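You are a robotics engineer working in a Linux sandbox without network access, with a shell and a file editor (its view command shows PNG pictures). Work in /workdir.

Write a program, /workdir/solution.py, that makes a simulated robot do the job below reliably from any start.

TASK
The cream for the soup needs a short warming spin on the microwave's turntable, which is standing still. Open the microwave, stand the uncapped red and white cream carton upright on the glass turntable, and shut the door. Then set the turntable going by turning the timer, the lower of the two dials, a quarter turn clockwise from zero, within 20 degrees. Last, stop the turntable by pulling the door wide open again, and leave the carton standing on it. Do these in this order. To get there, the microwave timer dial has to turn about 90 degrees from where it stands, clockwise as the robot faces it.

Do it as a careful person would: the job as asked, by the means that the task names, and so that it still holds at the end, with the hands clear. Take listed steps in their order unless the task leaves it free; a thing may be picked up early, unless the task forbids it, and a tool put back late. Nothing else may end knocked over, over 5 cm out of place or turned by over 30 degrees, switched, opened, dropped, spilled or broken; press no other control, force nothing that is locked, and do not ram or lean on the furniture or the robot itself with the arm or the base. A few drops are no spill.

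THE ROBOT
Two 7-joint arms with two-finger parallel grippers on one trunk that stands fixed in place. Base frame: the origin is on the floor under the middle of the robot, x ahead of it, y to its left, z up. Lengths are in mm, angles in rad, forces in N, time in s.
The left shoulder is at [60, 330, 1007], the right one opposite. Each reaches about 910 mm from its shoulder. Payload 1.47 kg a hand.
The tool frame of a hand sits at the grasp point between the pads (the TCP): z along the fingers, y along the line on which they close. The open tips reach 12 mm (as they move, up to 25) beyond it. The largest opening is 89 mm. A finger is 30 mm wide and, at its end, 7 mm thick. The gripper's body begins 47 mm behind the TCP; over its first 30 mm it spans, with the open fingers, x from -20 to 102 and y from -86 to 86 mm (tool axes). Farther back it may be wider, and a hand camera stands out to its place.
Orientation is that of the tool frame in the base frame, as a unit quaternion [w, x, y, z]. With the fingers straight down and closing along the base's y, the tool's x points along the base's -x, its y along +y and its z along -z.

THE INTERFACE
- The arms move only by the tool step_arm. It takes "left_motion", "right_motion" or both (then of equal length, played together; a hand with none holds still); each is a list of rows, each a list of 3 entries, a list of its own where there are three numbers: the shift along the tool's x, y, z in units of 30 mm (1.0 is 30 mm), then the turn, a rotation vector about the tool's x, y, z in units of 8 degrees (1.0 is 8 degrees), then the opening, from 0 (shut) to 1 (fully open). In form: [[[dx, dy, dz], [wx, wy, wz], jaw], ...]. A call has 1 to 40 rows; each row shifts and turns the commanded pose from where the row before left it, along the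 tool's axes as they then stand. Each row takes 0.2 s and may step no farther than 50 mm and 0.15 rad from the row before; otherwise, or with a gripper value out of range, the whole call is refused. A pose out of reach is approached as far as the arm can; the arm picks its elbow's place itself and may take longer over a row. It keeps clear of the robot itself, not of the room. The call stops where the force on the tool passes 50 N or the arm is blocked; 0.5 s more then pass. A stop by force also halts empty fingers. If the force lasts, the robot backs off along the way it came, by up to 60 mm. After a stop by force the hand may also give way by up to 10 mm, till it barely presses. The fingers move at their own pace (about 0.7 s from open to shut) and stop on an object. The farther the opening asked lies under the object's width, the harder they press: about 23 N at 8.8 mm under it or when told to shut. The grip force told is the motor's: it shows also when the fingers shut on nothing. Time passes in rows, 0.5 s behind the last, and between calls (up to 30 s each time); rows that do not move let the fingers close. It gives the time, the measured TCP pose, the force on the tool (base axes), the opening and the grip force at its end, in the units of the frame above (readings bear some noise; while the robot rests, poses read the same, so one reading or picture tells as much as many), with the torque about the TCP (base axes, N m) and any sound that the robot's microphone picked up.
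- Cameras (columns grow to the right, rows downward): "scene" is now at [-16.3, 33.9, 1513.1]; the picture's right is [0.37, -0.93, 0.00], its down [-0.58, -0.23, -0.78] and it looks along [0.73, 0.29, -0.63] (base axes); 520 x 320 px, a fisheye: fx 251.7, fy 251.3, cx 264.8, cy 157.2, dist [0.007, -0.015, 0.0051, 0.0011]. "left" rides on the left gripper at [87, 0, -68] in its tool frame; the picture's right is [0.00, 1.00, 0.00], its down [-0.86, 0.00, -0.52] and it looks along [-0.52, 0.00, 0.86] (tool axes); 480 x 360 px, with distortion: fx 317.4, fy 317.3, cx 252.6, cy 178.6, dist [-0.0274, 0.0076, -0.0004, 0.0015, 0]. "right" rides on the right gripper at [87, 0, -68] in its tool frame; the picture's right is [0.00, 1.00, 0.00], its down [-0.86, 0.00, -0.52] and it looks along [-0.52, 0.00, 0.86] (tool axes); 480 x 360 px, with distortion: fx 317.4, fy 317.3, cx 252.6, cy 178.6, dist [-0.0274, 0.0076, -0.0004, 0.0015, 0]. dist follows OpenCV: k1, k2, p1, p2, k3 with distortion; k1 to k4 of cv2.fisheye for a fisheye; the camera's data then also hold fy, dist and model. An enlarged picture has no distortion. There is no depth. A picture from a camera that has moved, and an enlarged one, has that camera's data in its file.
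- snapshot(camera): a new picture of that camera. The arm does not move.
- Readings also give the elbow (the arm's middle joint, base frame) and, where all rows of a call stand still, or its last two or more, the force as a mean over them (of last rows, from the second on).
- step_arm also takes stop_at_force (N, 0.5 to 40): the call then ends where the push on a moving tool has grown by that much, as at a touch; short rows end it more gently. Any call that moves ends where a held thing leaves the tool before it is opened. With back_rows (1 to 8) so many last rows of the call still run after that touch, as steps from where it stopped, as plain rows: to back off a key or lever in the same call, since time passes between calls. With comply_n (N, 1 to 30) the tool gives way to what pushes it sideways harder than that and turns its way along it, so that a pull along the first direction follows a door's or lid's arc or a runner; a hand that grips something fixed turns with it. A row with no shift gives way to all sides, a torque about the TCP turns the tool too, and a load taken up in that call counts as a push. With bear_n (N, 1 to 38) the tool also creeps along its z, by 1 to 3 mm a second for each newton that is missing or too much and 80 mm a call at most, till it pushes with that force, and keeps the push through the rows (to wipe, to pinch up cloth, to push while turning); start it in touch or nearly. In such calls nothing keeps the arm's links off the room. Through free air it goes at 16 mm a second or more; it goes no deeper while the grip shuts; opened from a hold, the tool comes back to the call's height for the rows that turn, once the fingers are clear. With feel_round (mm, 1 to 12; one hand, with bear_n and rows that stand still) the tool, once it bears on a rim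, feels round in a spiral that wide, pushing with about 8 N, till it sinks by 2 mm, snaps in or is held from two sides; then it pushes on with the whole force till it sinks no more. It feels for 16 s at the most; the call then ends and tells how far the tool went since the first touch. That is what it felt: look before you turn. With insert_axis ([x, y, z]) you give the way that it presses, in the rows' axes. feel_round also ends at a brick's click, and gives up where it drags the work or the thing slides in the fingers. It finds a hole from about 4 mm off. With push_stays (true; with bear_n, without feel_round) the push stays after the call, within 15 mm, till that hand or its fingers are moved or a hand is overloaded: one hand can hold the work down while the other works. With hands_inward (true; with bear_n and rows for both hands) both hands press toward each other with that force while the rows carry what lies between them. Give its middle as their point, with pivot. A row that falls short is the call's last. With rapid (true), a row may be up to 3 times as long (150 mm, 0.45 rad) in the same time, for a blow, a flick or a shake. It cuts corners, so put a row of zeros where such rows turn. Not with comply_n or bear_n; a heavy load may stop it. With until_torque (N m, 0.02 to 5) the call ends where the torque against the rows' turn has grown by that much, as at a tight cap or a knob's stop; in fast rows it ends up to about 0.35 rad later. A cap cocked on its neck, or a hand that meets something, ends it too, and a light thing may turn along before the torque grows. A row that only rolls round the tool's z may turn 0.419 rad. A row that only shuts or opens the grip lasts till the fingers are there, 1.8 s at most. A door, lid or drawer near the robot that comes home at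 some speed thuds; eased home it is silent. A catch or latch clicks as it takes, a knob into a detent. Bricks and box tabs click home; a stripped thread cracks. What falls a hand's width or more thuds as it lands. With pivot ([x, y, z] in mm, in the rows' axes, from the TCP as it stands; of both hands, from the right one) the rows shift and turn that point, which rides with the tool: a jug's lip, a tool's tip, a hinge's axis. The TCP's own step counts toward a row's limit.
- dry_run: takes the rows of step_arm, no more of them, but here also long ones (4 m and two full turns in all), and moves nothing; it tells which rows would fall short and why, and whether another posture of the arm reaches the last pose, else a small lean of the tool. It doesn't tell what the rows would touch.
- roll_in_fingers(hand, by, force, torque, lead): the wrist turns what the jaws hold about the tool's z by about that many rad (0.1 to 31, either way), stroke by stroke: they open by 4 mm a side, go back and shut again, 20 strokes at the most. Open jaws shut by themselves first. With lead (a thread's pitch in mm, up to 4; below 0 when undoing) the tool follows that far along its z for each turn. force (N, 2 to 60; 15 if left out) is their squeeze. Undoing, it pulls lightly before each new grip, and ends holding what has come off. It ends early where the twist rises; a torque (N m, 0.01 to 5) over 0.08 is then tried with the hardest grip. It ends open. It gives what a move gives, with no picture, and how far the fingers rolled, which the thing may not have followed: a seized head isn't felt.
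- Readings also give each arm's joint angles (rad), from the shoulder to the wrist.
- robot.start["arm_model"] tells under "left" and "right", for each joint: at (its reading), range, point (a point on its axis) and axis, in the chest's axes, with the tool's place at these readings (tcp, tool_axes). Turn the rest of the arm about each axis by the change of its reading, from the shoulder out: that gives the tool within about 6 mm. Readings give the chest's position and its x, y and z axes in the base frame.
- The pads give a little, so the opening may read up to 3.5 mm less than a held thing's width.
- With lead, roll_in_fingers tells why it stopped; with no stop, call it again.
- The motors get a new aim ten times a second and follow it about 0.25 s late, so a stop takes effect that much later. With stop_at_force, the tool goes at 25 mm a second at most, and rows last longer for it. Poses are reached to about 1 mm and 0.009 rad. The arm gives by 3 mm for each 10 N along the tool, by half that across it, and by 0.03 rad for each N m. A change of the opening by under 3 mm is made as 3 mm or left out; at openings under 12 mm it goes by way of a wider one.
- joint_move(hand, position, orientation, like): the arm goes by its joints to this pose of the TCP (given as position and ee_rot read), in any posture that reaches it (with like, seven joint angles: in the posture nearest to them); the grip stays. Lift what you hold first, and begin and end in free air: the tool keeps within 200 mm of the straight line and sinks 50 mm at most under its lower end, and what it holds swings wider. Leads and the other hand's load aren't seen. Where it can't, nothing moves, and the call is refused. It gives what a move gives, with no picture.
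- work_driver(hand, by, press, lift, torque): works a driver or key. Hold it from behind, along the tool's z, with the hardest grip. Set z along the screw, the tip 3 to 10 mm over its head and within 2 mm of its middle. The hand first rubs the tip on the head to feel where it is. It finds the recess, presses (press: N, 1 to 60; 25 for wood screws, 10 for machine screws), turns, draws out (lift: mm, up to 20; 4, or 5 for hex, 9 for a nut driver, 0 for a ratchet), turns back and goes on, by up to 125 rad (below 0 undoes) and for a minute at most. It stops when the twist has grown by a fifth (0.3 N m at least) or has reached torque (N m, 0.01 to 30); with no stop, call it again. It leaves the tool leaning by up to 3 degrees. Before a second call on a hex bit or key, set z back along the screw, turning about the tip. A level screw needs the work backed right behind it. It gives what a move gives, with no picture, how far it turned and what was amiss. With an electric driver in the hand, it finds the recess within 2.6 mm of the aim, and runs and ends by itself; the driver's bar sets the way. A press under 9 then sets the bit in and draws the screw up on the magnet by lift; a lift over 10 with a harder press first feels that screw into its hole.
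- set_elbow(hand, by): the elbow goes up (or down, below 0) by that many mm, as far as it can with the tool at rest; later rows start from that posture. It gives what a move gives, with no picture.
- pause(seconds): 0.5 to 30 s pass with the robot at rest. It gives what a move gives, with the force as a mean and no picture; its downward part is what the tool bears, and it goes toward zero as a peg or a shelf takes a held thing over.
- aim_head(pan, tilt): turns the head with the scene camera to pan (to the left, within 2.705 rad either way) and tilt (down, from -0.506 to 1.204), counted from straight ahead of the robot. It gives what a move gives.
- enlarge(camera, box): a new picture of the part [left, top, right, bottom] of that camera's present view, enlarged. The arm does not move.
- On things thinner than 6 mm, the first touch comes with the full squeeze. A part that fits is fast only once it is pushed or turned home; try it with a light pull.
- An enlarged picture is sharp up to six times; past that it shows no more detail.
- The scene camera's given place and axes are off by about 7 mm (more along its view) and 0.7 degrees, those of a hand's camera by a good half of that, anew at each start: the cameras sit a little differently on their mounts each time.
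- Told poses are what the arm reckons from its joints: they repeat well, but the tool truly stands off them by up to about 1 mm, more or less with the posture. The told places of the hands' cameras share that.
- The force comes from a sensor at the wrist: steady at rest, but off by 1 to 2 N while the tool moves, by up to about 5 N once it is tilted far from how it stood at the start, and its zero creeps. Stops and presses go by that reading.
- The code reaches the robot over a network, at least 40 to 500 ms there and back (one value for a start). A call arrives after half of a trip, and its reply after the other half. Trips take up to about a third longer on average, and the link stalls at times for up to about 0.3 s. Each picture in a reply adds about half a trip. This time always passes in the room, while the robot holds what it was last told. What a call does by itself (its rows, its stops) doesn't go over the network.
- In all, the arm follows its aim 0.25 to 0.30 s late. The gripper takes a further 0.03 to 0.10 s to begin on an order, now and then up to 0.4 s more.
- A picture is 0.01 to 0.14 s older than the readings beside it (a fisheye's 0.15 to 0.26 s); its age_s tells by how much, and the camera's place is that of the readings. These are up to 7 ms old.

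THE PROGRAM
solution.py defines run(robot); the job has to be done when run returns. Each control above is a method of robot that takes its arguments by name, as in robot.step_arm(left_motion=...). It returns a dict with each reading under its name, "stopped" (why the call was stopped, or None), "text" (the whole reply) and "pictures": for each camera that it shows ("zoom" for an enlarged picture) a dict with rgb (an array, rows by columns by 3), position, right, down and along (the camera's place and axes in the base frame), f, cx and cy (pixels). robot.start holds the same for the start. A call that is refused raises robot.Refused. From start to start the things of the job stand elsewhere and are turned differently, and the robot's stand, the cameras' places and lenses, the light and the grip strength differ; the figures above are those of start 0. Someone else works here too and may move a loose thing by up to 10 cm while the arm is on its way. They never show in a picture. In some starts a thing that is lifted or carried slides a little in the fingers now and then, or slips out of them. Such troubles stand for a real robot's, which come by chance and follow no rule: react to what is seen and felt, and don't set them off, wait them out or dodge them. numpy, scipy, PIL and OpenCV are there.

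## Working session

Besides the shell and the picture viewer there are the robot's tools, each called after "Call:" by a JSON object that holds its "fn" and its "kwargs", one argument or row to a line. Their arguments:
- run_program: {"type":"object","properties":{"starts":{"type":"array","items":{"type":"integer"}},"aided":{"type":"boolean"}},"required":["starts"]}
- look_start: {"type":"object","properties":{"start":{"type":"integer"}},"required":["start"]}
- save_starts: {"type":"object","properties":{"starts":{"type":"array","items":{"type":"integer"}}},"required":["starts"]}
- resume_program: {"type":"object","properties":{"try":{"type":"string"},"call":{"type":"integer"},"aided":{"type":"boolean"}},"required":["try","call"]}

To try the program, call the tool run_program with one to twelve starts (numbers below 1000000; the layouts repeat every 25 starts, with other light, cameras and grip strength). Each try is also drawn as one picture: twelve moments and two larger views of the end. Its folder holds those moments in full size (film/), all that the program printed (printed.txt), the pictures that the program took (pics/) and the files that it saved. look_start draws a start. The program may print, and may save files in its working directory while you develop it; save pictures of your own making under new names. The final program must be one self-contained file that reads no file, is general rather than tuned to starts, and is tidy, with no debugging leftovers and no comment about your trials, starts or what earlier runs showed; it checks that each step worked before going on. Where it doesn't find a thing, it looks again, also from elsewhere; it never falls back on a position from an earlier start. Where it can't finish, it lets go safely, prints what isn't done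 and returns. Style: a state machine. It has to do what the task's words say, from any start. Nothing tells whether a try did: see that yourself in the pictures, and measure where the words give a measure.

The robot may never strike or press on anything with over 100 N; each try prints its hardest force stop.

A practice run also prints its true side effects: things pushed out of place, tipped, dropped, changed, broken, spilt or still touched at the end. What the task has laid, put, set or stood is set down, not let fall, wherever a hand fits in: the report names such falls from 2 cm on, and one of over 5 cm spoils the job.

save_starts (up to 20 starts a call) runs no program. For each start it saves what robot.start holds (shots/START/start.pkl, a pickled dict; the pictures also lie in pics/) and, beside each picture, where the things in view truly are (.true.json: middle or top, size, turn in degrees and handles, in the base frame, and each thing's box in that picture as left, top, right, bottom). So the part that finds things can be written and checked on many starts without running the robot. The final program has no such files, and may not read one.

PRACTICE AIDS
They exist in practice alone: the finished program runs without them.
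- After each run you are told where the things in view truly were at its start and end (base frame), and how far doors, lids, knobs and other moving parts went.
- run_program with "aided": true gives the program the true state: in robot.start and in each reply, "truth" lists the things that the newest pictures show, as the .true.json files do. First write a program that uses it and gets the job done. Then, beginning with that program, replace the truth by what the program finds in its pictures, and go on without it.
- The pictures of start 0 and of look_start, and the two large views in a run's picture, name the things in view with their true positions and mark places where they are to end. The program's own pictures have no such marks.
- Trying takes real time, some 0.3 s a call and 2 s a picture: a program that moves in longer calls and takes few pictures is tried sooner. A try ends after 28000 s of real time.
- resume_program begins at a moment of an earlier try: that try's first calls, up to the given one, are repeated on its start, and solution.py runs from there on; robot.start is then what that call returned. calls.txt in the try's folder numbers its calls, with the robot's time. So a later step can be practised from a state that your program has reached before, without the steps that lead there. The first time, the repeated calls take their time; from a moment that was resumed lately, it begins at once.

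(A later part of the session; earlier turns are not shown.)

```bash
cd /workdir && cat dev/p3_eyes.py
```

```text
# ---------------------------------------------------------------- pictures

class View:
    """A picture with its camera, and the balls of the robot that may stand in its way.

    error is how far the camera sits off its told place: a shift and a turn in the axes of its mount.
    """

    def __init__(self, picture, camera, mount, error, balls):
        self.picture, self.camera, self.mount, self.error, self.balls = picture, camera, mount, error, balls
        red, green, blue = picture["rgb"].astype(np.float32).transpose(2, 0, 1)
        self.grey = (red + green + blue) / 3
        # Wood and lamplight have more green than blue; the carton's red has not.
        hue = (red - green - 0.8 * np.maximum(green - blue, 0)) / (red + green + 20)
        self.redness = np.clip((hue - 0.07) / 0.16, 0, 1)

    @property
    def position(self):
        return self.picture["position"] + self.mount @ self.error[:3]

    def pixels(self, points, error=None):
        """Columns and rows at which base-frame points show."""
        picture, error = self.picture, self.error if error is None else error
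        rays = points - (picture["position"] + self.mount @ error[:3])
        x, y, z = np.moveaxis(rays @ (from_rotvec(self.mount @ error[3:]) @ camera_axes(picture)), -1, 0)
        k = picture.get("dist")
        if picture.get("model") == "fisheye":
            aside = np.hypot(x, y) + 1e-9
            angle = np.arctan2(aside, z)
            scale = angle * np.polyval([k[3], k[2], k[1], k[0], 1], np.minimum(angle * angle, 2)) / aside
            u, v = x * scale, y * scale
        else:
            u, v = x / np.maximum(z, 1e-3), y / np.maximum(z, 1e-3)
            if k is not None:
                square = np.minimum(u * u + v * v, 4)
                scale = np.polyval([k[4], k[1], k[0], 1], square)
                u, v = (u * scale + 2 * k[2] * u * v + k[3] * (square + 2 * u * u),
                        v * scale + 2 * k[3] * u * v + k[2] * (square + 2 * v * v))
        return np.stack([picture["cx"] + picture["f"] * u, picture["cy"] + picture.get("fy", picture["f"]) * v], -1)

    def shows(self, points, mind_robot=True):
        """Which of the points (n, 3) lie in the picture, and not behind the robot."""
        pixels, rays, balls = self.pixels(points), points - self.position, self.balls - self.position
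        length = np.linalg.norm(rays, axis=1, keepdims=True)
        depth = rays / length @ balls.T
        aside, radius = (balls ** 2).sum(1) - depth ** 2, np.tile(BALL_RADIUS, 2)
        hidden = mind_robot & (aside < radius ** 2) & (depth > radius) & (depth < length)
        return ((pixels > 2) & (pixels < np.array(self.grey.shape[::-1]) - 3)).all(1) & ~hidden.any(1)

    def look_through(self, corners):
        """Leave out of the redness all that is not seen through an opening."""
        opening = np.zeros(self.redness.shape, np.uint8)
        cv2.fillConvexPoly(opening, np.clip(self.pixels(corners), -9999, 9999).astype(np.int32), 1)
        self.redness[opening == 0] = np.nan


def camera_axes(picture):
    return np.array([picture[axis] for axis in ("right", "down", "along")]).T


def read(image, pixels):
    """An image's values between its pixels; NaN outside it."""
    return map_coordinates(image, [pixels[..., 1], pixels[..., 0]], order=1, cval=np.nan)


def grid(*axes):
    return np.stack(np.meshgrid(*axes, indexing="ij"), -1).reshape(-1, len(axes))


def place_points(points, poses):
    """Points (m, 3) of a thing at each of the poses (n, 4: x, y, z, yaw): (n, m, 3)."""
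    return points @ turn(2, poses[:, 3]).transpose(0, 2, 1) + poses[:, None, :3]


# ---------------------------------------------------------------- seeing the oven

@dataclass
class Edges:
    """Points on straight edges, the way along each edge, and the way to its bright side."""
    points: np.ndarray
    along: np.ndarray
    bright: np.ndarray
    groove: bool = False

    @classmethod
    def of(cls, *lines, groove=False):
        """From lines (start, end, way to the bright side, number of points)."""
        rows = [(point, unit(np.subtract(end, start)), bright)
                for start, end, bright, count in lines for point in np.linspace(start, end, count)]
        return cls(*np.array(rows, float).transpose(1, 0, 2), groove)

    def moved(self, axes, shift):
        return Edges(self.points @ axes.T + shift, self.along @ axes.T, self.bright @ axes.T, self.groove)


WINDOW = Edges.of(((1, -43, 70), (1, -43, 216), (0, 1, 0), 14),
                  ((1, -288, 70), (1, -288, 216), (0, -1, 0), 14),
                  ((1, -52, 61.4), (1, -280, 61.4), (0, 0, -1), 18),
                  ((1, -52, 224.4), (1, -280, 224.4), (0, 0, 1), 18))
FOOT = Edges.of(((1, -15, 14), (1, -330, 14), (0, 0, 1), 14), ((1, -355, 14.5), (1, -445, 14.5), (0, 0, 1), 8))
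DOOR_GAP = Edges.of(((2, -344.4, 26), (2, -344.4, 256), (0, 1, 0), 18), groove=True)
DOOR_TOP = Edges.of(((2, -30, 265), (2, -335, 265), (1, 0, 0), 16), ((29, -30, 265), (29, -335, 265), (-1, 0, 0), 16),
                    ((2, -343, 265), (29, -343, 265), (0, 1, 0), 4))
MOUTH = np.array([[30, -27, 41], [30, -333, 41], [30, -333, CEILING - 2], [30, -27, CEILING - 2]])
# The outline of the open fingers as the hand's camera sees it, in the tool frame.
FINGERS = Edges.of(*(line for side in (-1, 1) for line in (
    ((10, 44.5 * side, 11.5), (-11, 44.5 * side, 11.5), (0, 0, 1), 8),
    ((-14.7, 44.5 * side, 7), (-14.7, 44.5 * side, -22), (-1, 0, 0), 8),
    ((15, 47.5 * side, 11.3), (15, 50.5 * side, 11.3), (0, 0, 1), 3),
    ((15, 52 * side, 9), (15, 52 * side, -3), (0, side, 0), 5),
    ((15, 53.1 * side, -12), (15, 53.1 * side, -28), (0, side, 0), 5))))
# How far the cameras may sit off their told places.
MOUNT_PLAY = {"scene": np.array([4, 4, 7, 0.4 * DEG, 0.4 * DEG, 0.4 * DEG]),
              **{hand: np.array([2.5, 2.5, 5, 0.25 * DEG, 0.25 * DEG, 0.25 * DEG]) for hand in HANDS}}


@dataclass
class Trace:
    """Where a view shows some edges. The points are in the oven frame or, for fingers, the base frame."""
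    view: View
    points: np.ndarray
    pixels: np.ndarray
    across: np.ndarray
    sought: int
    on_oven: bool

    def misses(self, oven, error=None):
        """How far each edge is seen from where it is expected, in steps of its usual scatter."""
        points, scatter = (oven.outer(self.points), 2.0) if self.on_oven else (self.points, 0.6)
        return ((self.view.pixels(points, error) - self.pixels) * self.across).sum(1) / scatter


def trace(view, edges, oven, reach):
    """Look for edges up to reach mm from where they are expected; without an oven they are the fingers'."""
    on_oven = oven is not None
    placed = edges.moved(oven.axes, oven.at) if on_oven else edges
    sought = np.all([view.shows(placed.points + side * placed.bright, on_oven) for side in (-4, 4)], 0)
    at, beside, ahead = (view.pixels((placed.points + way)[sought]) for way in (0, placed.bright, placed.along))
    along = unit(ahead - at)
    normal = along[:, ::-1] * [1, -1]
    scale = ((beside - at) * normal).sum(1, keepdims=True)
    normal, scale = normal * np.sign(scale), np.clip(np.abs(scale), 0.1, 10)
    limit = scale * reach + 1
    span = int(limit.max(initial=1)) + 4
    steps = np.arange(-span, span + 0.1, 0.5)
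    lines = at[:, None] + steps[:, None] * normal[:, None]
    profile = np.mean([read(view.grey, lines + side * along[:, None]) for side in range(-2, 3)], 0)
    profile = gaussian_filter1d(profile, 1.5, axis=1)
    near, far = ([np.roll(profile, shift, 1) for shift in (-width, width)] for width in (2, 6))
    contrast = np.minimum(*far) - profile if edges.groove else near[0] - near[1]
    strength = np.where(np.abs(steps) <= limit, np.nan_to_num(contrast / (np.maximum(*far) + 10)), 0)
    best = 1 + np.argmax((strength * (1 - 0.3 * (steps / limit) ** 2))[:, 1:-1], 1)
    before, peak, after = (strength[np.arange(len(best)), best + i] for i in (-1, 0, 1))
    offset = steps[best] + np.clip(0.25 * (after - before) / (2 * peak - before - after + 1e-6), -0.5, 0.5)
    found = (peak > 0.08) & (before > 0) & (after > 0)
    return Trace(view, edges.points[sought][found], (at + offset[:, None] * normal)[found],
                 (normal / scale)[found], int(sought.sum()), on_oven)


def adjust(traces, oven, errors, tolerance):
    """The oven's place and the cameras' errors that explain the traces best."""
    usual = np.r_[oven.at[:2], WORKTOP, oven.yaw, np.zeros(6 * len(errors))]
    play = np.r_[100, 100, 15, 0.3, np.concatenate([MOUNT_PLAY[camera] for camera in errors])]

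    def unpack(x):
        values = usual + play * x
        return Place(values[:3], values[3]), dict(zip(errors, values[4:].reshape(-1, 6)))

    def misses(x):
        place, guess = unpack(x)
        return np.concatenate([found.misses(place, guess[found.view.camera]) for found in traces])

    x = (np.r_[oven.at, oven.yaw, np.concatenate(list(errors.values()))] - usual) / play
    for _ in range(5):
        miss = misses(x)
        slope = np.array([(misses(x + step) - miss) / 1e-4 for step in 1e-4 * np.eye(len(x))])
        weighted = slope / (1 + (miss / tolerance) ** 2)
        x -= np.linalg.solve(weighted @ slope.T + np.eye(len(x)), weighted @ miss + x)
    return unpack(x)


def oven_guesses(view, count=6):
    """The likeliest places of an oven on the worktop that faces the robot: a dark window in a light frame."""
    inside, outside = (WINDOW.points[2::4] + side * WINDOW.bright[2::4] for side in (-17, 17))
    middle = WINDOW.points.mean(0) * [1, 1, 0]
    places = grid(np.arange(300, 1000, 14.0), np.arange(-800, 800, 14.0), [WORKTOP])
    level, found = np.log(cv2.GaussianBlur(view.grey, (0, 0), 1) + 10), []
    for yaw in np.arange(-75, 76, 7.5) * DEG:
        poses = np.c_[places - turn(2, yaw) @ middle, np.full(len(places), yaw)]
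        poses = poses[(poses[:, :3] - view.position) @ heading(yaw) > 200]
        dark, light = (read(level, view.pixels(place_points(points, poses))) for points in (inside, outside))
        contrast = np.nan_to_num(np.clip(light - dark, -0.5, 0.8))
        found.append(np.c_[poses, contrast.mean(1) - 0.5 * np.nan_to_num(light.std(1), nan=1)])
    found, guesses = np.concatenate(found), []
    for _ in range(count):
        best = found[found[:, 4].argmax()]
        guesses.append(Place(best[:3], best[3]))
        found = found[np.linalg.norm(found[:, :2] - best[:2], axis=1) > 40]
    return guesses


def door_scores(view, oven, angles):
    """How well a door at each of the angles shows: its window from outside or inside, and its light top."""
    poses = np.c_[np.tile(oven.at, (len(angles), 1)), oven.yaw - angles]
    camera = rotate(turn(2, angles), oven.inner(view.position))
    level, scores = np.log(cv2.GaussianBlur(view.grey, (0, 0), 1.2) + 10), 0
    for edges, shown, full in ((WINDOW, camera[:, 0] < -80, 0.7), (DOOR_TOP, camera[:, 2] > 330, 0.4),
                               (WINDOW.moved(np.eye(3), [28, 0, 0]), camera[:, 0] > 110, 0.7)):
        contrast = 0
        for width in (-9, -4, 4, 9):
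            points = place_points(edges.points + width * edges.bright, poses)
            contrast = contrast + np.sign(width) / 2 * read(level, view.pixels(points))
        scores = scores + shown * np.nan_to_num(np.clip(contrast / full, -1, 1) - 0.2).mean(1)
    return scores


def ridge_angle(view, oven):
    """The clockwise turn of the timer's ridge from upright (-45 to 135 degrees), and how clearly it shows."""
    angles, across, along = np.arange(-45, 135) * DEG, np.arange(-9, 9.1, 0.5), np.arange(-13, 13.1)
    points = grid([-RIDGE], across, along) @ turn(0, angles).transpose(0, 2, 1) + TIMER
    level = read(cv2.GaussianBlur(view.grey, (0, 0), 1), view.pixels(oven.outer(points)))
    profiles = level.reshape(len(angles), len(across), len(along)).mean(2)
    sharpness = np.nan_to_num((np.diff(profiles) ** 2).sum(1))
    return angles[sharpness.argmax()], sharpness.max() / (np.median(sharpness) + 1e-6)


# ---------------------------------------------------------------- seeing the carton

def red_outlines():
    """Points on the outlines of the carton's red areas, the way into the red, and the normal of the face."""
    top = CARTON_TOP
    lines = (((27.8, -26.5, top), (27.8, 26.5, top), (-1, 0, 0), UP, 6),            # top
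             ((-27.8, 26.5, top), (27.8, 26.5, top), (0, -1, 0), UP, 6),
             ((27.8, -27, top), (27.8, 0, 94), (0, 1, 1), (1, 0, 0), 5),            # ear
             ((27.8, 27, top), (27.8, 0, 94), (0, -1, 1), (1, 0, 0), 5),
             ((-26, 27, 54), (26, 27, 54), (0, 0, -1), (0, 1, 0), 4),               # band at the foot
             ((-26, 27, 1), (26, 27, 1), (0, 0, 1), (0, 1, 0), 4),
             ((26, 27, 1), (26, 27, 54), (-1, 0, 0), (0, 1, 0), 4),
             ((-26, 27, 1), (-26, 27, 21), (1, 0, 0), (0, 1, 0), 2),
             ((10, 27, 21), (10, 27, 52), (1, 0, 0), (0, 1, 0), 2))
    rows = [(point, unit(np.array(inward)), normal) for start, end, inward, normal, count in lines
            for point in np.linspace(start, end, 2 * count + 1)[1::2]]
    rows += [(16.5 * way + (top + 1) * UP, way, UP) for way in heading(np.arange(6) * np.pi / 6)]   # spout
    rows = np.array(rows, float)
    return np.r_[rows, rows * [-1, -1, 1]].transpose(1, 0, 2)


RED_POINTS, RED_INWARD, RED_NORMAL = red_outlines()
OVER_EAR = (np.abs(RED_POINTS[:, 0]) > 27) & (RED_NORMAL[:, 2] > 0)


def carton_fit(view, at, axes, blur):
    """How well cartons at these poses explain the red in a view: a score, and the share of outline seen."""
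    rays = (view.position - at)[:, None] @ axes - RED_POINTS
    facing = (rays * RED_NORMAL).sum(2) > 0.17 * np.linalg.norm(rays, axis=2)
    facing &= ~(OVER_EAR & ((rays * RED_INWARD).sum(2) < 0))
    contrast = 0
    for width in (blur / 2, blur, -blur / 2, -blur):
        points = (RED_POINTS + width * RED_INWARD) @ axes.transpose(0, 2, 1) + at[:, None]
        contrast = contrast + np.sign(width) / 2 * read(view.redness, view.pixels(points))
    counts = facing & np.isfinite(contrast)
    total = np.where(counts, contrast, 0).sum(1)
    return total - 0.15 * counts.sum(1), total / np.maximum(counts.sum(1), 12)


def climb(score, start, steps):
    """Pattern search for the best score(values, blur), with steps and blur that shrink together."""
    pattern = grid(*[(0, -1, 1)] * len(start)) * steps
    for size in (1, 0.6, 0.35, 0.2, 0.1):
        for _ in range(6):
            values = start + size * pattern
            best = np.argmax(score(values, max(1.0, 5 * size)))
            start = values[best]
            if not best:
                break
    return start


def standing_cartons(view, feet, count=1):
    """The likeliest upright cartons with their foot near one of the given points: (Place, share seen)."""
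    def fit(poses, blur):
        return carton_fit(view, poses[:, :3], turn(2, poses[:, 3]), blur)

    if len(feet) > 400:
        ring = CARTON_TOP * UP + 22 * heading(np.arange(8) * np.pi / 4)
        red = np.nan_to_num(read(view.redness, view.pixels(feet[:, None] + ring))).mean(1)
        feet = feet[np.argsort(-red)[:400]]
    poses = np.concatenate([np.c_[feet, np.full(len(feet), yaw)] for yaw in np.arange(0, 180, 15) * DEG])
    scores, found = fit(poses, 6)[0], []
    for _ in range(count + 2):
        guess = poses[scores.argmax()]
        pose = climb(lambda values, blur: fit(values, blur)[0], guess, np.array([3, 3, 0.5, 6 * DEG]))
        score, share = fit(pose[None], 2.5)
        found.append((score[0], Place(pose[:3], pose[3]), share[0]))
        near = np.linalg.norm(poses[:, :2] - guess[:2], axis=1) < 25
        scores[near & (np.abs(wrap(poses[:, 3] - guess[3], np.pi)) < 50 * DEG)] = -np.inf
    return [(place, share) for _, place, share in sorted(found, key=lambda entry: -entry[0])[:count]]


def carton_sag(view, pads, across, carton):
    """How much lower than at the given Place a carton between the pads reaches, and the share of it seen."""
    def poses(values):
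        lean = from_rotvec(values[:, :1] * across)
        slid = values[:, 1:] @ np.array([np.cross(across, UP), UP, across])
        return pads + lean @ (carton.at - pads) + slid, lean @ carton.axes

    def score(values, blur):
        return carton_fit(view, *poses(values), blur)[0]

    guesses = grid(np.arange(-20, 21, 5) * DEG, np.arange(-12, 13, 4), np.arange(-20, 5, 4), [0])
    values = climb(score, guesses[score(guesses, 5).argmax()], np.array([3 * DEG, 2, 2, 1]))[None]
    foot, axes = poses(values)
    sag = carton.at[2] - foot[0, 2] + CARTON_HALF * abs(np.sin(values[0, 0]))
    return sag, carton_fit(view, foot, axes, 2.5)[1][0]


# ---------------------------------------------------------------- the eyes

class Eyes:
    """Takes pictures, and keeps what they tell of the oven's place and of the cameras' errors.

    The carton's place goes in and out in the oven frame.
    """
    COUNTER = grid(np.arange(-260, 150, 5), np.arange(-520, 450, 5), [0])
    TURNTABLE = PLATE + grid(np.arange(-72, 73, 8), np.arange(-72, 73, 8), [0])

    def __init__(self, rig):
        self.rig, self.oven, self.traces = rig, None, []
        self.errors = {camera: np.zeros(6) for camera in MOUNT_PLAY}
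        pictures = rig.robot.start["pictures"]
        self.head = pictures["scene"]["position"]
        self.open_fingers = {}
        for hand in HANDS:
            (position, axes), mount = rig.pose(hand), camera_axes(pictures[hand])
            self.open_fingers[hand] = FINGERS.moved(mount.T @ axes, (position - pictures[hand]["position"]) @ mount)

    def look(self, camera):
        """A new view. A hand's camera is set right by its open fingers, once they show well."""
        picture, balls = self.rig.snapshot(camera), np.concatenate([self.rig.balls(hand) for hand in HANDS])
        view = View(picture, camera, camera_axes(picture), self.errors[camera], balls)
        if self.oven and camera in self.open_fingers and self.rig.gap(camera) > FULL_GAP - 0.6:
            fingers = self.open_fingers[camera].moved(view.mount, picture["position"])
            if self.learn(view, (8, 3, 1.5), fingers):
                del self.open_fingers[camera]
        return view

    def zoom(self, view, middle, half):
        """An enlarged view of a box in the oven frame."""
        pixels = view.pixels(self.oven.outer(middle + grid(*[(-1, 1)] * 3) * half))
        size = np.array(view.grey.shape[::-1])
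        low = np.clip(pixels.min(0), 0, size - 30)
        picture = self.rig.enlarge(view.camera, [*low, *np.clip(pixels.max(0), low + 30, size)])
        return View(picture, view.camera, view.mount, view.error, view.balls)

    def face(self, point):
        """Turn the head to a point of the oven frame, and look."""
        x, y, z = self.oven.outer(point) - self.head
        self.rig.aim_head(np.arctan2(y, x), np.arctan2(-z, np.hypot(x, y)))
        return self.look("scene")

    def fit(self, view, oven, reaches, fingers=None):
        """Fit the oven's front (or the fingers) in a view, along with all that was traced before.

        Returns the oven, the cameras' errors, the new traces, and how many of their points agree.
        """
        errors = {camera: error.copy() for camera, error in self.errors.items()}
        trial = View(view.picture, view.camera, view.mount, errors[view.camera], view.balls)
        for reach in reaches:
            new = ([trace(trial, fingers, None, reach)] if fingers else
                   [trace(trial, edges, oven, reach) for edges in (WINDOW, FOOT, DOOR_GAP)])
            oven, errors = adjust(self.traces + new, oven, errors, reach / (3 if fingers else 8))
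            trial.error = errors[view.camera]
        return oven, errors, new, sum(int((np.abs(found.misses(oven)) < 1).sum()) for found in new)

    def learn(self, view, reaches, fingers=None):
        """Take over the fit of a view, if most of the edges that it should show agree."""
        oven, errors, new, agree = self.fit(view, self.oven, reaches, fingers)
        if agree < max(30, 0.75 * sum(found.sought for found in new)):
            return False
        self.oven, self.traces = oven, self.traces + new
        for camera, error in errors.items():
            self.errors[camera][:] = error
        return True

    def find_oven(self):
        for pan, tilt in ((0, 0.6), (-0.6, 0.6), (0.6, 0.6), (-0.3, 0.4), (0.3, 0.8), (-1.1, 0.6), (1.1, 0.6)):
            self.rig.aim_head(pan, tilt)
            view = self.look("scene")
            fits = [self.fit(view, guess, (30, 12, 6)) for guess in oven_guesses(view)]
            self.oven, *_, agree = max(fits, key=lambda fit: fit[-1])
            if agree > 40 and self.learn(self.zoom(self.face([0, -100, 100]), [0, -227, 140], [10, 280, 170]),
                                         (30, 12, 4)):
                return
        self.oven = None
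        raise Trouble("the microwave was not found")

    def measure_oven(self, hand):
        """Better the oven's place by a hand's view of its shut front."""
        return self.learn(self.look(hand), (25, 10, 4))

    def door_angle(self):
        angles = np.arange(0, 105) * DEG
        for point in ([0, -100, 100], [-200, 0, 200], [-100, -300, 200]):
            scores = door_scores(self.zoom(self.face(point), [-150, -150, 140], [200, 230, 140]), self.oven, angles)
            best = angles[scores.argmax()]
            if scores.max() > max(0.2, scores[np.abs(angles - best) > 10 * DEG].max() + 0.1):
                return best
        raise Trouble("the door was not seen clearly")

    def timer_angle(self, camera):
        """The timer's turn from zero, or None where it does not show clearly."""
        view = self.look(camera)
        angle, clarity = ridge_angle(self.zoom(view, TIMER - [15, 0, 0], [15, 40, 40]), self.oven)
        return angle if clarity > 7 else None

    def carton_at(self, view, feet, least):
        place, share = standing_cartons(view, self.oven.outer(feet))[0]
        place = place.seen_from(self.oven)
        if share < least or abs(place.at[2] - feet[0, 2]) > 9:
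            return None
        return Place(np.r_[place.at[:2], feet[0, 2]], place.yaw)

    def carton_near(self, view, at, reach):
        """The carton that stands within reach of a place, or None."""
        around = np.arange(-reach, reach + 1, 5)
        return self.carton_at(view, at + grid(around, around, [0]), 0.45)

    def carton_on_counter(self, view):
        for guess, share in standing_cartons(view, self.oven.outer(self.COUNTER), 3):
            at = self.oven.inner(guess.at) * [1, 1, 0]
            carton = share > 0.12 and self.carton_near(self.zoom(view, at + 70 * UP, [65, 65, 75]), at, 45)
            if carton:
                return carton
        return None

    def carton_on_turntable(self, view):
        view = self.zoom(view, PLATE + 70 * UP, [90, 110, 80])
        view.look_through(self.oven.outer(MOUTH))
        return self.carton_at(view, self.TURNTABLE, 0.4)

    def sag(self, hand, carton):
        """How far the carton in a hand reaches below its expected Place (base frame), or None if it is not seen."""
        pads, axes = self.rig.pose(hand)
        sag, share = carton_sag(self.look(hand), pads, axes[:, 1], carton)
        return sag if share > 0.25 else None
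```

```bash
cd /workdir && cat dev/p5_job.py dev/logger.py
```

```text
# ---------------------------------------------------------------- the job

# A posture of either arm that is clear of the worktop and out of the head's view.
REST = np.array([1.03, -0.83, -0.47, 1.37, -0.56, 2.46, -2.19])
# Places beside the door's sweep where the carton can wait for the door to be opened.
SPOTS = np.array([[-175.0, -365, 0], [-135, -385, 0], [-185, -410, 0], [-110, -420, 0]])
SHUT, WIDE = 3 * DEG, 85 * DEG
# The timer runs back slowly, so it is set a little past the quarter turn.
TIMER_SETTING = 96 * DEG
BAR_WIDTH, DIAL_WIDTH, CARTON_WIDTH = 12.0, 41.0, 2 * CARTON_HALF
# Margins of a plan that end the search for it, and that still allow it.
GOOD, USABLE = 0.85, 0.3


class Job:
    """The state machine: each state is a method that returns the next one.

    Every step ends in check, which looks at what has been reached and picks the step to follow.
    A step that meets trouble ends in let_go.
    """

    def __init__(self, robot):
        self.rig = Rig(robot)
        self.eyes = Eyes(self.rig)
        self.rng = np.random.default_rng(0)
        self.plans = {}
        self.door, self.carton, self.spot = 0.0, None, None
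        self.measured = self.loaded = self.timed = self.done = False
        # The plan in hand, and the poses by which a carried carton would go back to the counter.
        self.current, self.way_back = None, []

    def run(self):
        state, failures = self.find_oven, Counter()
        for _ in range(50):
            try:
                state = state()
            except Trouble as trouble:
                print(f"Trouble in {state.__name__}: {trouble}")
                failures[state.__name__] += 1
                state = self.let_go if max(failures.values()) < 5 else None
            if state is None:
                break
        if not self.done:
            self.give_up()

    # ------------------------------------------------------------ states

    def find_oven(self):
        for hand in HANDS:
            self.rig.shift(hand, max(0, WORKTOP + 360 - self.rig.pose(hand)[0][2]) * UP)
        self.rest()
        self.eyes.find_oven()
        for hand in HANDS:
            self.eyes.look(hand)
        return self.check

    def check(self):
        self.rest()
        seen = self.eyes.door_angle()
        if abs(seen - self.door) > SHUT or self.door > SHUT >= seen:
            self.door = seen
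        if not self.loaded or self.door > WIDE:
            self.find_carton()
        if not self.measured:
            return self.measure_oven
        if self.timed:
            return self.finish if self.door > WIDE else self.open_door
        if self.loaded:
            return self.set_timer if self.door <= SHUT else self.shut_door
        if self.door > WIDE:
            return self.load_carton
        parked = self.spot is not None and np.linalg.norm(self.carton.at - self.spot.at) < 20
        return self.open_door if parked else self.shift_carton

    def measure_oven(self):
        plan = self.begin(self.plan(ViewPath([0, -225, 140]), HANDS[::-1]), FULL_GAP)
        first = self.eyes.measure_oven(plan.hand)
        self.rig.move(plan.hand, self.poses("pass"), stride=45)
        self.measured = self.eyes.measure_oven(plan.hand) or first
        if not self.measured:
            raise Trouble("the hand's camera did not see the oven's front")
        self.current = None
        return self.shift_carton

    def shift_carton(self):
        """Move the carton to a spot from which it can be loaded once the door is open."""
        plan = None
        for at in SPOTS:
            loading = self.plan(LoadPath(Place(at, None)), ["right"], door=OPENING, carton=None)
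            if loading:
                self.spot = Place(at, loading.choice[0])
                plan = self.plan(ShiftPath(self.carton, self.spot), HANDS)
            if plan:
                break
        hand = self.begin(plan, FULL_GAP).hand
        self.approach("reach", (0, 1, 2))
        self.rig.move(hand, self.poses("reach")[-1:], stride=20)
        grip = self.take_carton()
        sag = 0.0
        for leg in ("carry 0", "carry 1", "carry 2"):
            self.rig.move(hand, self.poses(leg, raised=sag), stride=20, swing=0.08)
            sag = self.check_hold(grip, 12)
        self.set_down(0, sag)
        self.rig.grip(hand, FULL_GAP)
        self.rig.move(hand, self.poses("leave", raised=sag)[1:])
        self.carton, self.current = self.spot, None
        return self.check

    def open_door(self):
        hand = self.begin(self.plan(DoorPath(self.door, OPENING), HANDS), DoorPath.GAP).hand
        if self.door == 0:
            self.eyes.measure_oven(hand)
        if not self.loaded:
            self.expect_carton(self.eyes.carton_on_counter(self.eyes.look("scene")) or self.carton)
        self.rig.creep(hand, self.poses("reach"))
        self.rig.grip(hand, 0)
        swing = self.poses("swing")
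        self.swing_door(swing[:2], 10)
        self.swing_door(swing[2:], 22)
        self.door = OPENING
        self.rig.grip(hand, DoorPath.GAP)
        self.rig.move(hand, self.poses("leave"))
        self.current = None
        return self.check

    def load_carton(self):
        plan = self.plan(LoadPath(self.carton), HANDS[::-1])
        if plan is None:
            return self.shift_carton
        hand = self.begin(plan, FULL_GAP).hand
        self.approach("descend", (0, 2, 3))
        self.rig.move(hand, self.poses("reach"), stride=15)
        grip = self.take_carton()
        sag = 0.0
        for leg in ("carry 0", "carry 1"):
            self.way_back = self.poses(leg)[:1] + self.way_back
            self.rig.move(hand, self.poses(leg, raised=sag), stride=18, swing=0.08)
            sag = self.check_hold(grip, 8)
        self.way_back = self.poses("enter")[:1] + self.way_back
        self.rig.creep(hand, self.poses("enter", raised=min(sag + 2, 6)))
        self.set_down(PLATE[2], self.check_hold(grip, 14))
        self.way_back = []
        self.rig.grip(hand, 78)
        self.rig.move(hand, self.poses("leave", raised=min(sag, 6))[1:], stride=15)
        self.rig.move(hand, self.poses("exit"), stride=25, gap=20)
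        self.carton, self.current = Place(PLATE, 0.0), None
        return self.check

    def shut_door(self):
        plan = self.plan(DoorPath(0.0, self.door), HANDS)
        hand = self.begin(plan, DoorPath.GAP, backwards=True).hand
        self.rig.creep(hand, self.poses("leave")[::-1])
        self.rig.grip(hand, 0)
        *swing, (position, axes) = self.poses("swing")[::-1]
        self.swing_door(swing, 22)
        home = position + 12 * heading(self.eyes.oven.yaw), axes
        if not self.rig.move(hand, [home], stride=4, touch=12, slack=20):
            raise Trouble("the door did not come home")
        self.door = 0.0
        self.rig.grip(hand, DoorPath.GAP)
        self.rig.move(hand, self.poses("reach")[::-1][1:])
        self.current = None
        return self.check

    def set_timer(self):
        plan = self.begin(self.plan(DialPath(TIMER_SETTING), HANDS[::-1]), DialPath.GAP)
        plan.path = DialPath(TIMER_SETTING - self.read_timer(plan.hand))
        self.rig.creep(plan.hand, self.poses("reach"))
        self.rig.grip(plan.hand, 0)
        if not self.rig.holds(plan.hand, DIAL_WIDTH):
            raise Trouble("the fingers missed the timer")
        self.rig.move(plan.hand, self.poses("turn"))
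        self.rig.grip(plan.hand, DialPath.GAP)
        self.rig.move(plan.hand, self.poses("leave"))
        self.current = None
        self.timed = abs(self.read_timer(plan.hand) - TIMER_SETTING) < 10 * DEG
        if not self.timed:
            raise Trouble("the timer did not turn as far as the hand")
        return self.check

    def finish(self):
        self.done = self.loaded
        if self.done:
            print("Done: the carton has had its spin, and stands on the turntable behind the open door.")
        return None

    def let_go(self):
        """Put down what the working hand holds, open it and draw it back; then look again."""
        self.release()
        return self.check if self.eyes.oven else self.find_oven

    def give_up(self):
        for step in (self.release, self.rest):
            try:
                step()
            except Trouble as trouble:
                print(f"Trouble in {step.__name__}: {trouble}")
        steps = {"stand the carton on the turntable": self.loaded, "shut the door and set the timer": self.timed,
                 "pull the door wide open again": self.timed and self.door > WIDE}
        print("Not done: " + "; ".join(step for step, done in steps.items() if not done) + ".")

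    # ------------------------------------------------------------ getting about

    def room(self, hand, resting=True):
        other = HANDS[hand == "left"]
        balls = self.rig.arms[other].balls(REST, FULL_GAP)[0] if resting else self.rig.balls(other)
        return Room(self.eyes.oven, self.door, self.carton, balls)

    def plan(self, path, hands, **changes):
        """The best plan found for a path, or None. The last plan of its kind is tried first."""
        last, best = self.plans.pop(type(path), None), None
        attempts = [(last.hand, 1, last)] if last else []
        for hand, effort, around in attempts + [(hand, effort, None) for effort in (1, 2) for hand in hands]:
            plan = search(self.rig.arms[hand], replace(self.room(hand), **changes), path,
                          around.first if around else self.rig.joints(hand), self.rng, effort, around)
            if plan and (best is None or plan.score > best.score):
                best = plan
            if best and best.margin > (np.clip(around.margin - 0.1, 0.6, GOOD) if around else GOOD):
                break
        if best is None or best.margin < USABLE:
            return None
        self.plans[type(path)] = best
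        return best

    def travel(self, hand, goal):
        for _ in range(6):
            start = self.rig.joints(hand)
            way = route(self.rig.arms[hand], self.room(hand, resting=False), start, goal, self.rig.gap(hand), self.rng)
            if way and all(self.rig.swing_joints(hand, *piece) for piece in zip(way, way[1:])):
                return
        raise Trouble(f"the {hand} arm found no free way")

    def rest(self, hands=HANDS):
        for hand in hands:
            if np.abs(self.rig.joints(hand) - REST).max() > 0.26:
                self.travel(hand, REST)

    def begin(self, plan, gap, backwards=False):
        """Bring a hand to one end of its plan, and make that plan the one in hand."""
        if plan is None:
            raise Trouble("no clear path was found")
        del self.plans[type(plan.path)]
        self.rest([HANDS[plan.hand == "left"]])
        self.travel(plan.hand, plan.last if backwards else plan.first)
        self.rig.grip(plan.hand, gap)
        poses = [pose for leg in plan.legs().values() for pose in leg.poses(self.eyes.oven)]
        if not self.rig.reaches(plan.hand, poses[::-1] if backwards else poses):
            raise Trouble("the arm would fall short of its path")
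        self.plans[type(plan.path)] = self.current = plan
        return plan

    def poses(self, leg, raised=0.0):
        """A leg of the plan in hand, in the base frame."""
        return [(position + raised * UP, axes) for position, axes in self.current.legs()[leg].poses(self.eyes.oven)]

    def release(self):
        plan, way_back = self.current, self.way_back
        if plan is None:
            return
        hand = plan.hand
        at_carton = isinstance(plan.path, (ShiftPath, LoadPath))
        if at_carton and self.rig.holds(hand, CARTON_WIDTH):
            self.way_back = []
            if way_back:
                self.rig.move(hand, [(position + 5 * UP, axes) for position, axes in way_back], stride=15, swing=0.08)
            self.set_down(0, 20)
        self.current, self.way_back = None, []
        position, axes = self.rig.told[hand]
        in_oven = isinstance(plan.path, LoadPath) and self.eyes.oven.inner(position)[0] > -30
        self.rig.grip(hand, 78 if in_oven else plan.legs().popitem()[1].gap if not at_carton else FULL_GAP)
        if at_carton and not in_oven:
            self.rig.shift(hand, 110 * UP, stride=15)
        elif not isinstance(plan.path, ViewPath):
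            self.rig.shift(hand, -65 * unit(axes[:, 2] * [1, 1, 0]), stride=15)
        if in_oven and self.eyes.oven.inner(self.rig.told[hand][0])[0] > -40:
            self.rig.move(hand, plan.legs()["exit"].poses(self.eyes.oven)[-1:], stride=15, gap=20)

    # ------------------------------------------------------------ the carton, the door and the timer

    def find_carton(self):
        """Look for the carton with the head, from several sides, and then with a hand."""
        self.carton = None
        for view in self.carton_views():
            on_turntable = self.door > WIDE and self.eyes.carton_on_turntable(view)
            self.carton = on_turntable or self.eyes.carton_on_counter(view)
            if self.carton:
                self.loaded = bool(on_turntable)
                return
        self.loaded = False
        raise Trouble("no upright carton was found")

    def carton_views(self):
        for point in ([0, -100, 100], [-100, 250, 60], [-100, -400, 60]):
            yield self.eyes.face(point)
        for point in [PLATE + 70 * UP] * (self.door > WIDE) + [[-100, -350, 120], [-80, 200, 120]]:
            plan = self.plan(ViewPath(point), HANDS)
            if plan:
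                self.begin(plan, FULL_GAP)
                self.current = None
                yield self.eyes.look(plan.hand)

    def expect_carton(self, seen):
        """Follow small corrections of the carton's place; a larger one needs a new plan."""
        if seen is None:
            raise Trouble("the carton is no longer where it was")
        moved, turned = np.linalg.norm(seen.at - self.carton.at), wrap(seen.yaw - self.carton.yaw, np.pi / 2)
        self.carton = seen
        if moved > 15 or abs(turned) > 12 * DEG:
            raise Trouble(f"the carton stands {moved:.0f} mm and {abs(turned) / DEG:.0f} degrees from where it was")

    def approach(self, leg, steps):
        """Go through these steps of a leg, and look at the carton at each."""
        plan = self.current
        for step in steps:
            self.rig.move(plan.hand, [self.poses(leg)[step]])
            self.expect_carton(self.eyes.carton_near(self.eyes.look(plan.hand), self.carton.at, 120))
            plan.path.carton = self.carton

    def take_carton(self):
        """Grip the carton. Returns its Place as seen from the hand's upright frame."""
        hand = self.current.hand
        self.rig.grip(hand, 0)
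        if not self.rig.holds(hand, CARTON_WIDTH):
            raise Trouble("the fingers missed the carton")
        return self.carton.placed_in(self.eyes.oven).seen_from(self.hand_frame())

    def hand_frame(self):
        position, axes = self.rig.pose(self.current.hand)
        return Place(position, np.arctan2(axes[1, 1], axes[0, 1]))

    def check_hold(self, grip, most):
        """How far the carton has sunk in the fingers since it was gripped."""
        hand = self.current.hand
        sag = self.eyes.sag(hand, grip.placed_in(self.hand_frame())) if self.rig.holds(hand, CARTON_WIDTH) else None
        if sag is None or sag > most:
            raise Trouble("the carton has slipped in the fingers")
        return max(sag, 0.0)

    def set_down(self, floor, sag):
        """Lower the carton till it is felt to stand on a floor at that height."""
        hand = self.current.hand
        standing = self.eyes.oven.at[2] + floor + self.current.path.HEIGHT
        for _ in range(3):
            touched = self.rig.shift(hand, (standing - 8 - self.rig.told[hand][0][2]) * UP, stride=2.5, touch=4)
            if not touched or self.rig.pose(hand)[0][2] < standing + sag + 5:
                return

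    def swing_door(self, poses, stride):
        hand = self.current.hand
        if self.rig.holds(hand, BAR_WIDTH):
            self.rig.move(hand, poses, stride=stride, slack=20)
        if not self.rig.holds(hand, BAR_WIDTH):
            raise Trouble("the handle is not in the fingers")

    def read_timer(self, hand):
        for camera in (hand, "scene"):
            angle = self.eyes.timer_angle(camera)
            if angle is not None:
                return angle
        raise Trouble("the timer was not seen clearly")


def run(robot):
    Job(robot).run()

import pickle, builtins, traceback, functools
LOG={'log':[],'pics':[]}; _dbg=[]; _J={}
np.set_printoptions(precision=2,suppress=True,linewidth=200)
def dbg(*a): _dbg.append('%6.1f '%_J['job'].rig.now['clock']+' '.join(map(str,a)))
def print(*a): dbg('PRINT',*a); builtins.print(*a)
_call=Rig.call
def _logged(self,control,**kw):
    prev=self.now
    try: r=_call(self,control,**kw)
    except Trouble as e:
        LOG['log'].append((control+' REFUSED',kw,{k:v for k,v in self.now.items() if k!='pictures'})); raise
    if control in('snapshot','enlarge'):
        p=dict(next(iter(r['pictures'].values()))); p.update(cam=kw['camera'],tag=LOG.get('state','')+(' zoom' if control=='enlarge' else ''),state={k:v for k,v in self.now.items() if k not in('pictures','truth')},truth=r.get('truth'),box=kw.get('box')); LOG['pics'].append(p)
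    elif 'left_position' in r:
        LOG['log'].append((control,kw,{k:v for k,v in r.items() if k!='pictures'}))
        h=kw.get('hand') or ('left' if 'left_motion' in kw else 'right')
        if control=='joint_move':
            e=np.abs(np.array(r[h+'_joint angles'])-kw['like']).max()
            if e>.2: dbg('   JOINT ERR %.2f'%e,h,np.array(prev[h+'_joint angles']),np.array(kw['like']),np.array(r[h+'_joint angles']))
        if control=='step_arm' and (r['stopped'] or 'heard' in r['text'] or np.linalg.norm(r[h+'_ft_force'])>10): dbg('   step',h,(r['stopped'] or '')[:60],r[h+'_position'],r[h+'_ft_force'],r[h+'_finger_gap'],r['text'].partition('heard')[2][:40])
    return r
Rig.call=_logged
def _show(x):
    if isinstance(x,Place): return '(%s %s)'%(np.round(x.at,1),None if x.yaw is None else round(x.yaw/DEG,1))
    if isinstance(x,Plan): return '%s %s m%.2f %s'%(type(x.path).__name__,x.hand,x.margin,np.round(np.where(np.abs(x.path.high)<4,x.choice/DEG,x.choice)))
    if isinstance(x,(list,tuple)): return '['+', '.join(map(_show,x))+']'
    if isinstance(x,float): return '%.2f'%x
    return str(x)
def _wrap(owner,name,state=False,extra=None):
    f=owner[name] if isinstance(owner,dict) else getattr(owner,name)
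    @functools.wraps(f)
    def g(*a,**k):
        if state: LOG['state']=name; dbg('==',name)
        r=f(*a,**k)
        if not state: dbg('   ',name,'#%d'%(len(LOG['pics'])-1),extra(r,*a) if extra else _show(r))
        return r
    if isinstance(owner,dict): owner[name]=g
    else: setattr(owner,name,g)
for n in 'find_oven check measure_oven shift_carton open_door load_carton shut_door set_timer finish let_go give_up'.split(): _wrap(Job,n,True)
_wrap(Job,'plan'); _wrap(Eyes,'learn',extra=lambda r,s,v,*a:'%s %s %s %s %s'%(r,v.camera,'fingers' if len(a)>1 else '',_show(s.oven),np.r_[v.error[:3],v.error[3:]/DEG]))
_wrap(Eyes,'carton_at'); _wrap(globals(),'standing_cartons'); _wrap(globals(),'carton_sag'); _wrap(globals(),'ridge_angle',extra=lambda r,*a:'%.0f %.1f'%(r[0]/DEG,r[1]))
_wrap(globals(),'door_scores',extra=lambda r,*a:'%d %.2f'%(r.argmax(),r.max())); _wrap(globals(),'route',extra=lambda r,*a:'%s %s'%(a[0].hand,r and len(r)))
def run(robot):
    LOG['start']={k:v for k,v in robot.start.items() if k!='pictures'}
    try:
        _J['job']=job=Job(robot); job.run()
    except Exception:
        _dbg.append(traceback.format_exc()); builtins.print('CRASH',_dbg[-1][-300:])
    finally:
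        e=_J['job'].eyes; LOG['errors']=e.errors; LOG['oven_est']=e.oven and (e.oven.at,e.oven.yaw)
        for p in LOG['pics']: p['png']=cv2.imencode('.png',p.pop('rgb'))[1]
        pickle.dump(LOG,open('log.pkl','wb')); open('debug.txt','w').write('\n'.join(_dbg)+'\n')
```

Call:
{"fn": "run_program", "kwargs": {
  "starts": [0,11]
}}

```text
start 0: the program ran to its end; ended at 302 s after 213 calls; force stops 0; side effects: none; picture: runs/009_start0/film.png
truly, at the start (base frame, mm): microwave door middle [666.0, 86.0, 1051.0], turned to 0.0 degrees (shut 0.0, open 100.0); light cream carton middle [534.0, 443.0, 976.0], turned -101.0 degrees; microwave plate top [831.0, 78.0, 962.0], turned -90.0 degrees; microwave timer dial middle [638.0, -143.0, 1007.0], turned to 0.0 degrees (shut 0.0, open 300.0)
truly, at the end (base frame, mm): microwave door middle [480.0, 250.0, 1051.0], turned to 92.0 degrees (shut 0.0, open 100.0); light cream carton middle [831.0, 77.0, 1028.0], turned 4.0 degrees; microwave plate top [831.0, 78.0, 962.0], turned 12.0 degrees; microwave timer dial middle [638.0, -143.0, 1007.0], turned to 88.5 degrees (shut 0.0, open 300.0)
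truly, parts that move: microwave door turns from 0 (shut) to 100 (open) degrees: 0 at the start, 0 to 92 on the way, 92 at the end; microwave timer dial turns from 0 (shut) to 300 (open) degrees: 0 at the start, 0 to 97 on the way, 88.5 at the end; microwave power dial turns from 0 (shut) to 180 (open) degrees: 180 at the start, 180 to 180 on the way, 180 at the end; microwave turntable turns from 0 (shut) to 90 (open) degrees: 0 at the start, 0 to 1181.7 on the way, 1181.7 at the end
Trouble in shut_door: the left arm found no free way
Trouble in shut_door: the left arm found no free way
Done: the carton has had its spin, and stands on the turntable behind the open door.

start 11: the program ran to its end; ended at 330 s after 191 calls; force stops 0; side effects: none; picture: runs/009_start11/film.png
truly, at the start (base frame, mm): microwave door middle [461.0, -481.0, 1051.0], turned to 0.0 degrees (shut 0.0, open 100.0); light cream carton middle [614.0, -110.0, 976.0], turned -1.0 degrees; microwave timer dial middle [279.0, -624.0, 1007.0], turned to 0.0 degrees (shut 0.0, open 300.0); microwave power dial middle [279.0, -624.0, 1104.0], turned to 180.0 degrees (shut 0.0, open 180.0); microwave turntable middle [572.0, -604.0, 958.0], turned to 0.0 degrees (shut 0.0, open 90.0)
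truly, at the end (base frame, mm): microwave door middle [445.0, -233.0, 1051.0], turned to 92.0 degrees (shut 0.0, open 100.0); light cream carton middle [554.0, -620.0, 1028.0], turned -15.0 degrees; microwave plate top [572.0, -604.0, 962.0], turned -43.0 degrees; microwave timer dial middle [279.0, -624.0, 1007.0], turned to 88.3 degrees (shut 0.0, open 300.0); microwave power dial middle [279.0, -624.0, 1104.0], turned to 180.0 degrees (shut 0.0, open 180.0)
truly, parts that move: microwave door turns from 0 (shut) to 100 (open) degrees: 0 at the start, 0 to 92 on the way, 92 at the end; microwave timer dial turns from 0 (shut) to 300 (open) degrees: 0 at the start, 0 to 96.8 on the way, 88.3 at the end; microwave power dial turns from 0 (shut) to 180 (open) degrees: 180 at the start, 180 to 180 on the way, 180 at the end; microwave turntable turns from 0 (shut) to 90 (open) degrees: 0 at the start, 0 to 1172.2 on the way, 1172.2 at the end
Done: the carton has had its spin, and stands on the turntable behind the open door.
```

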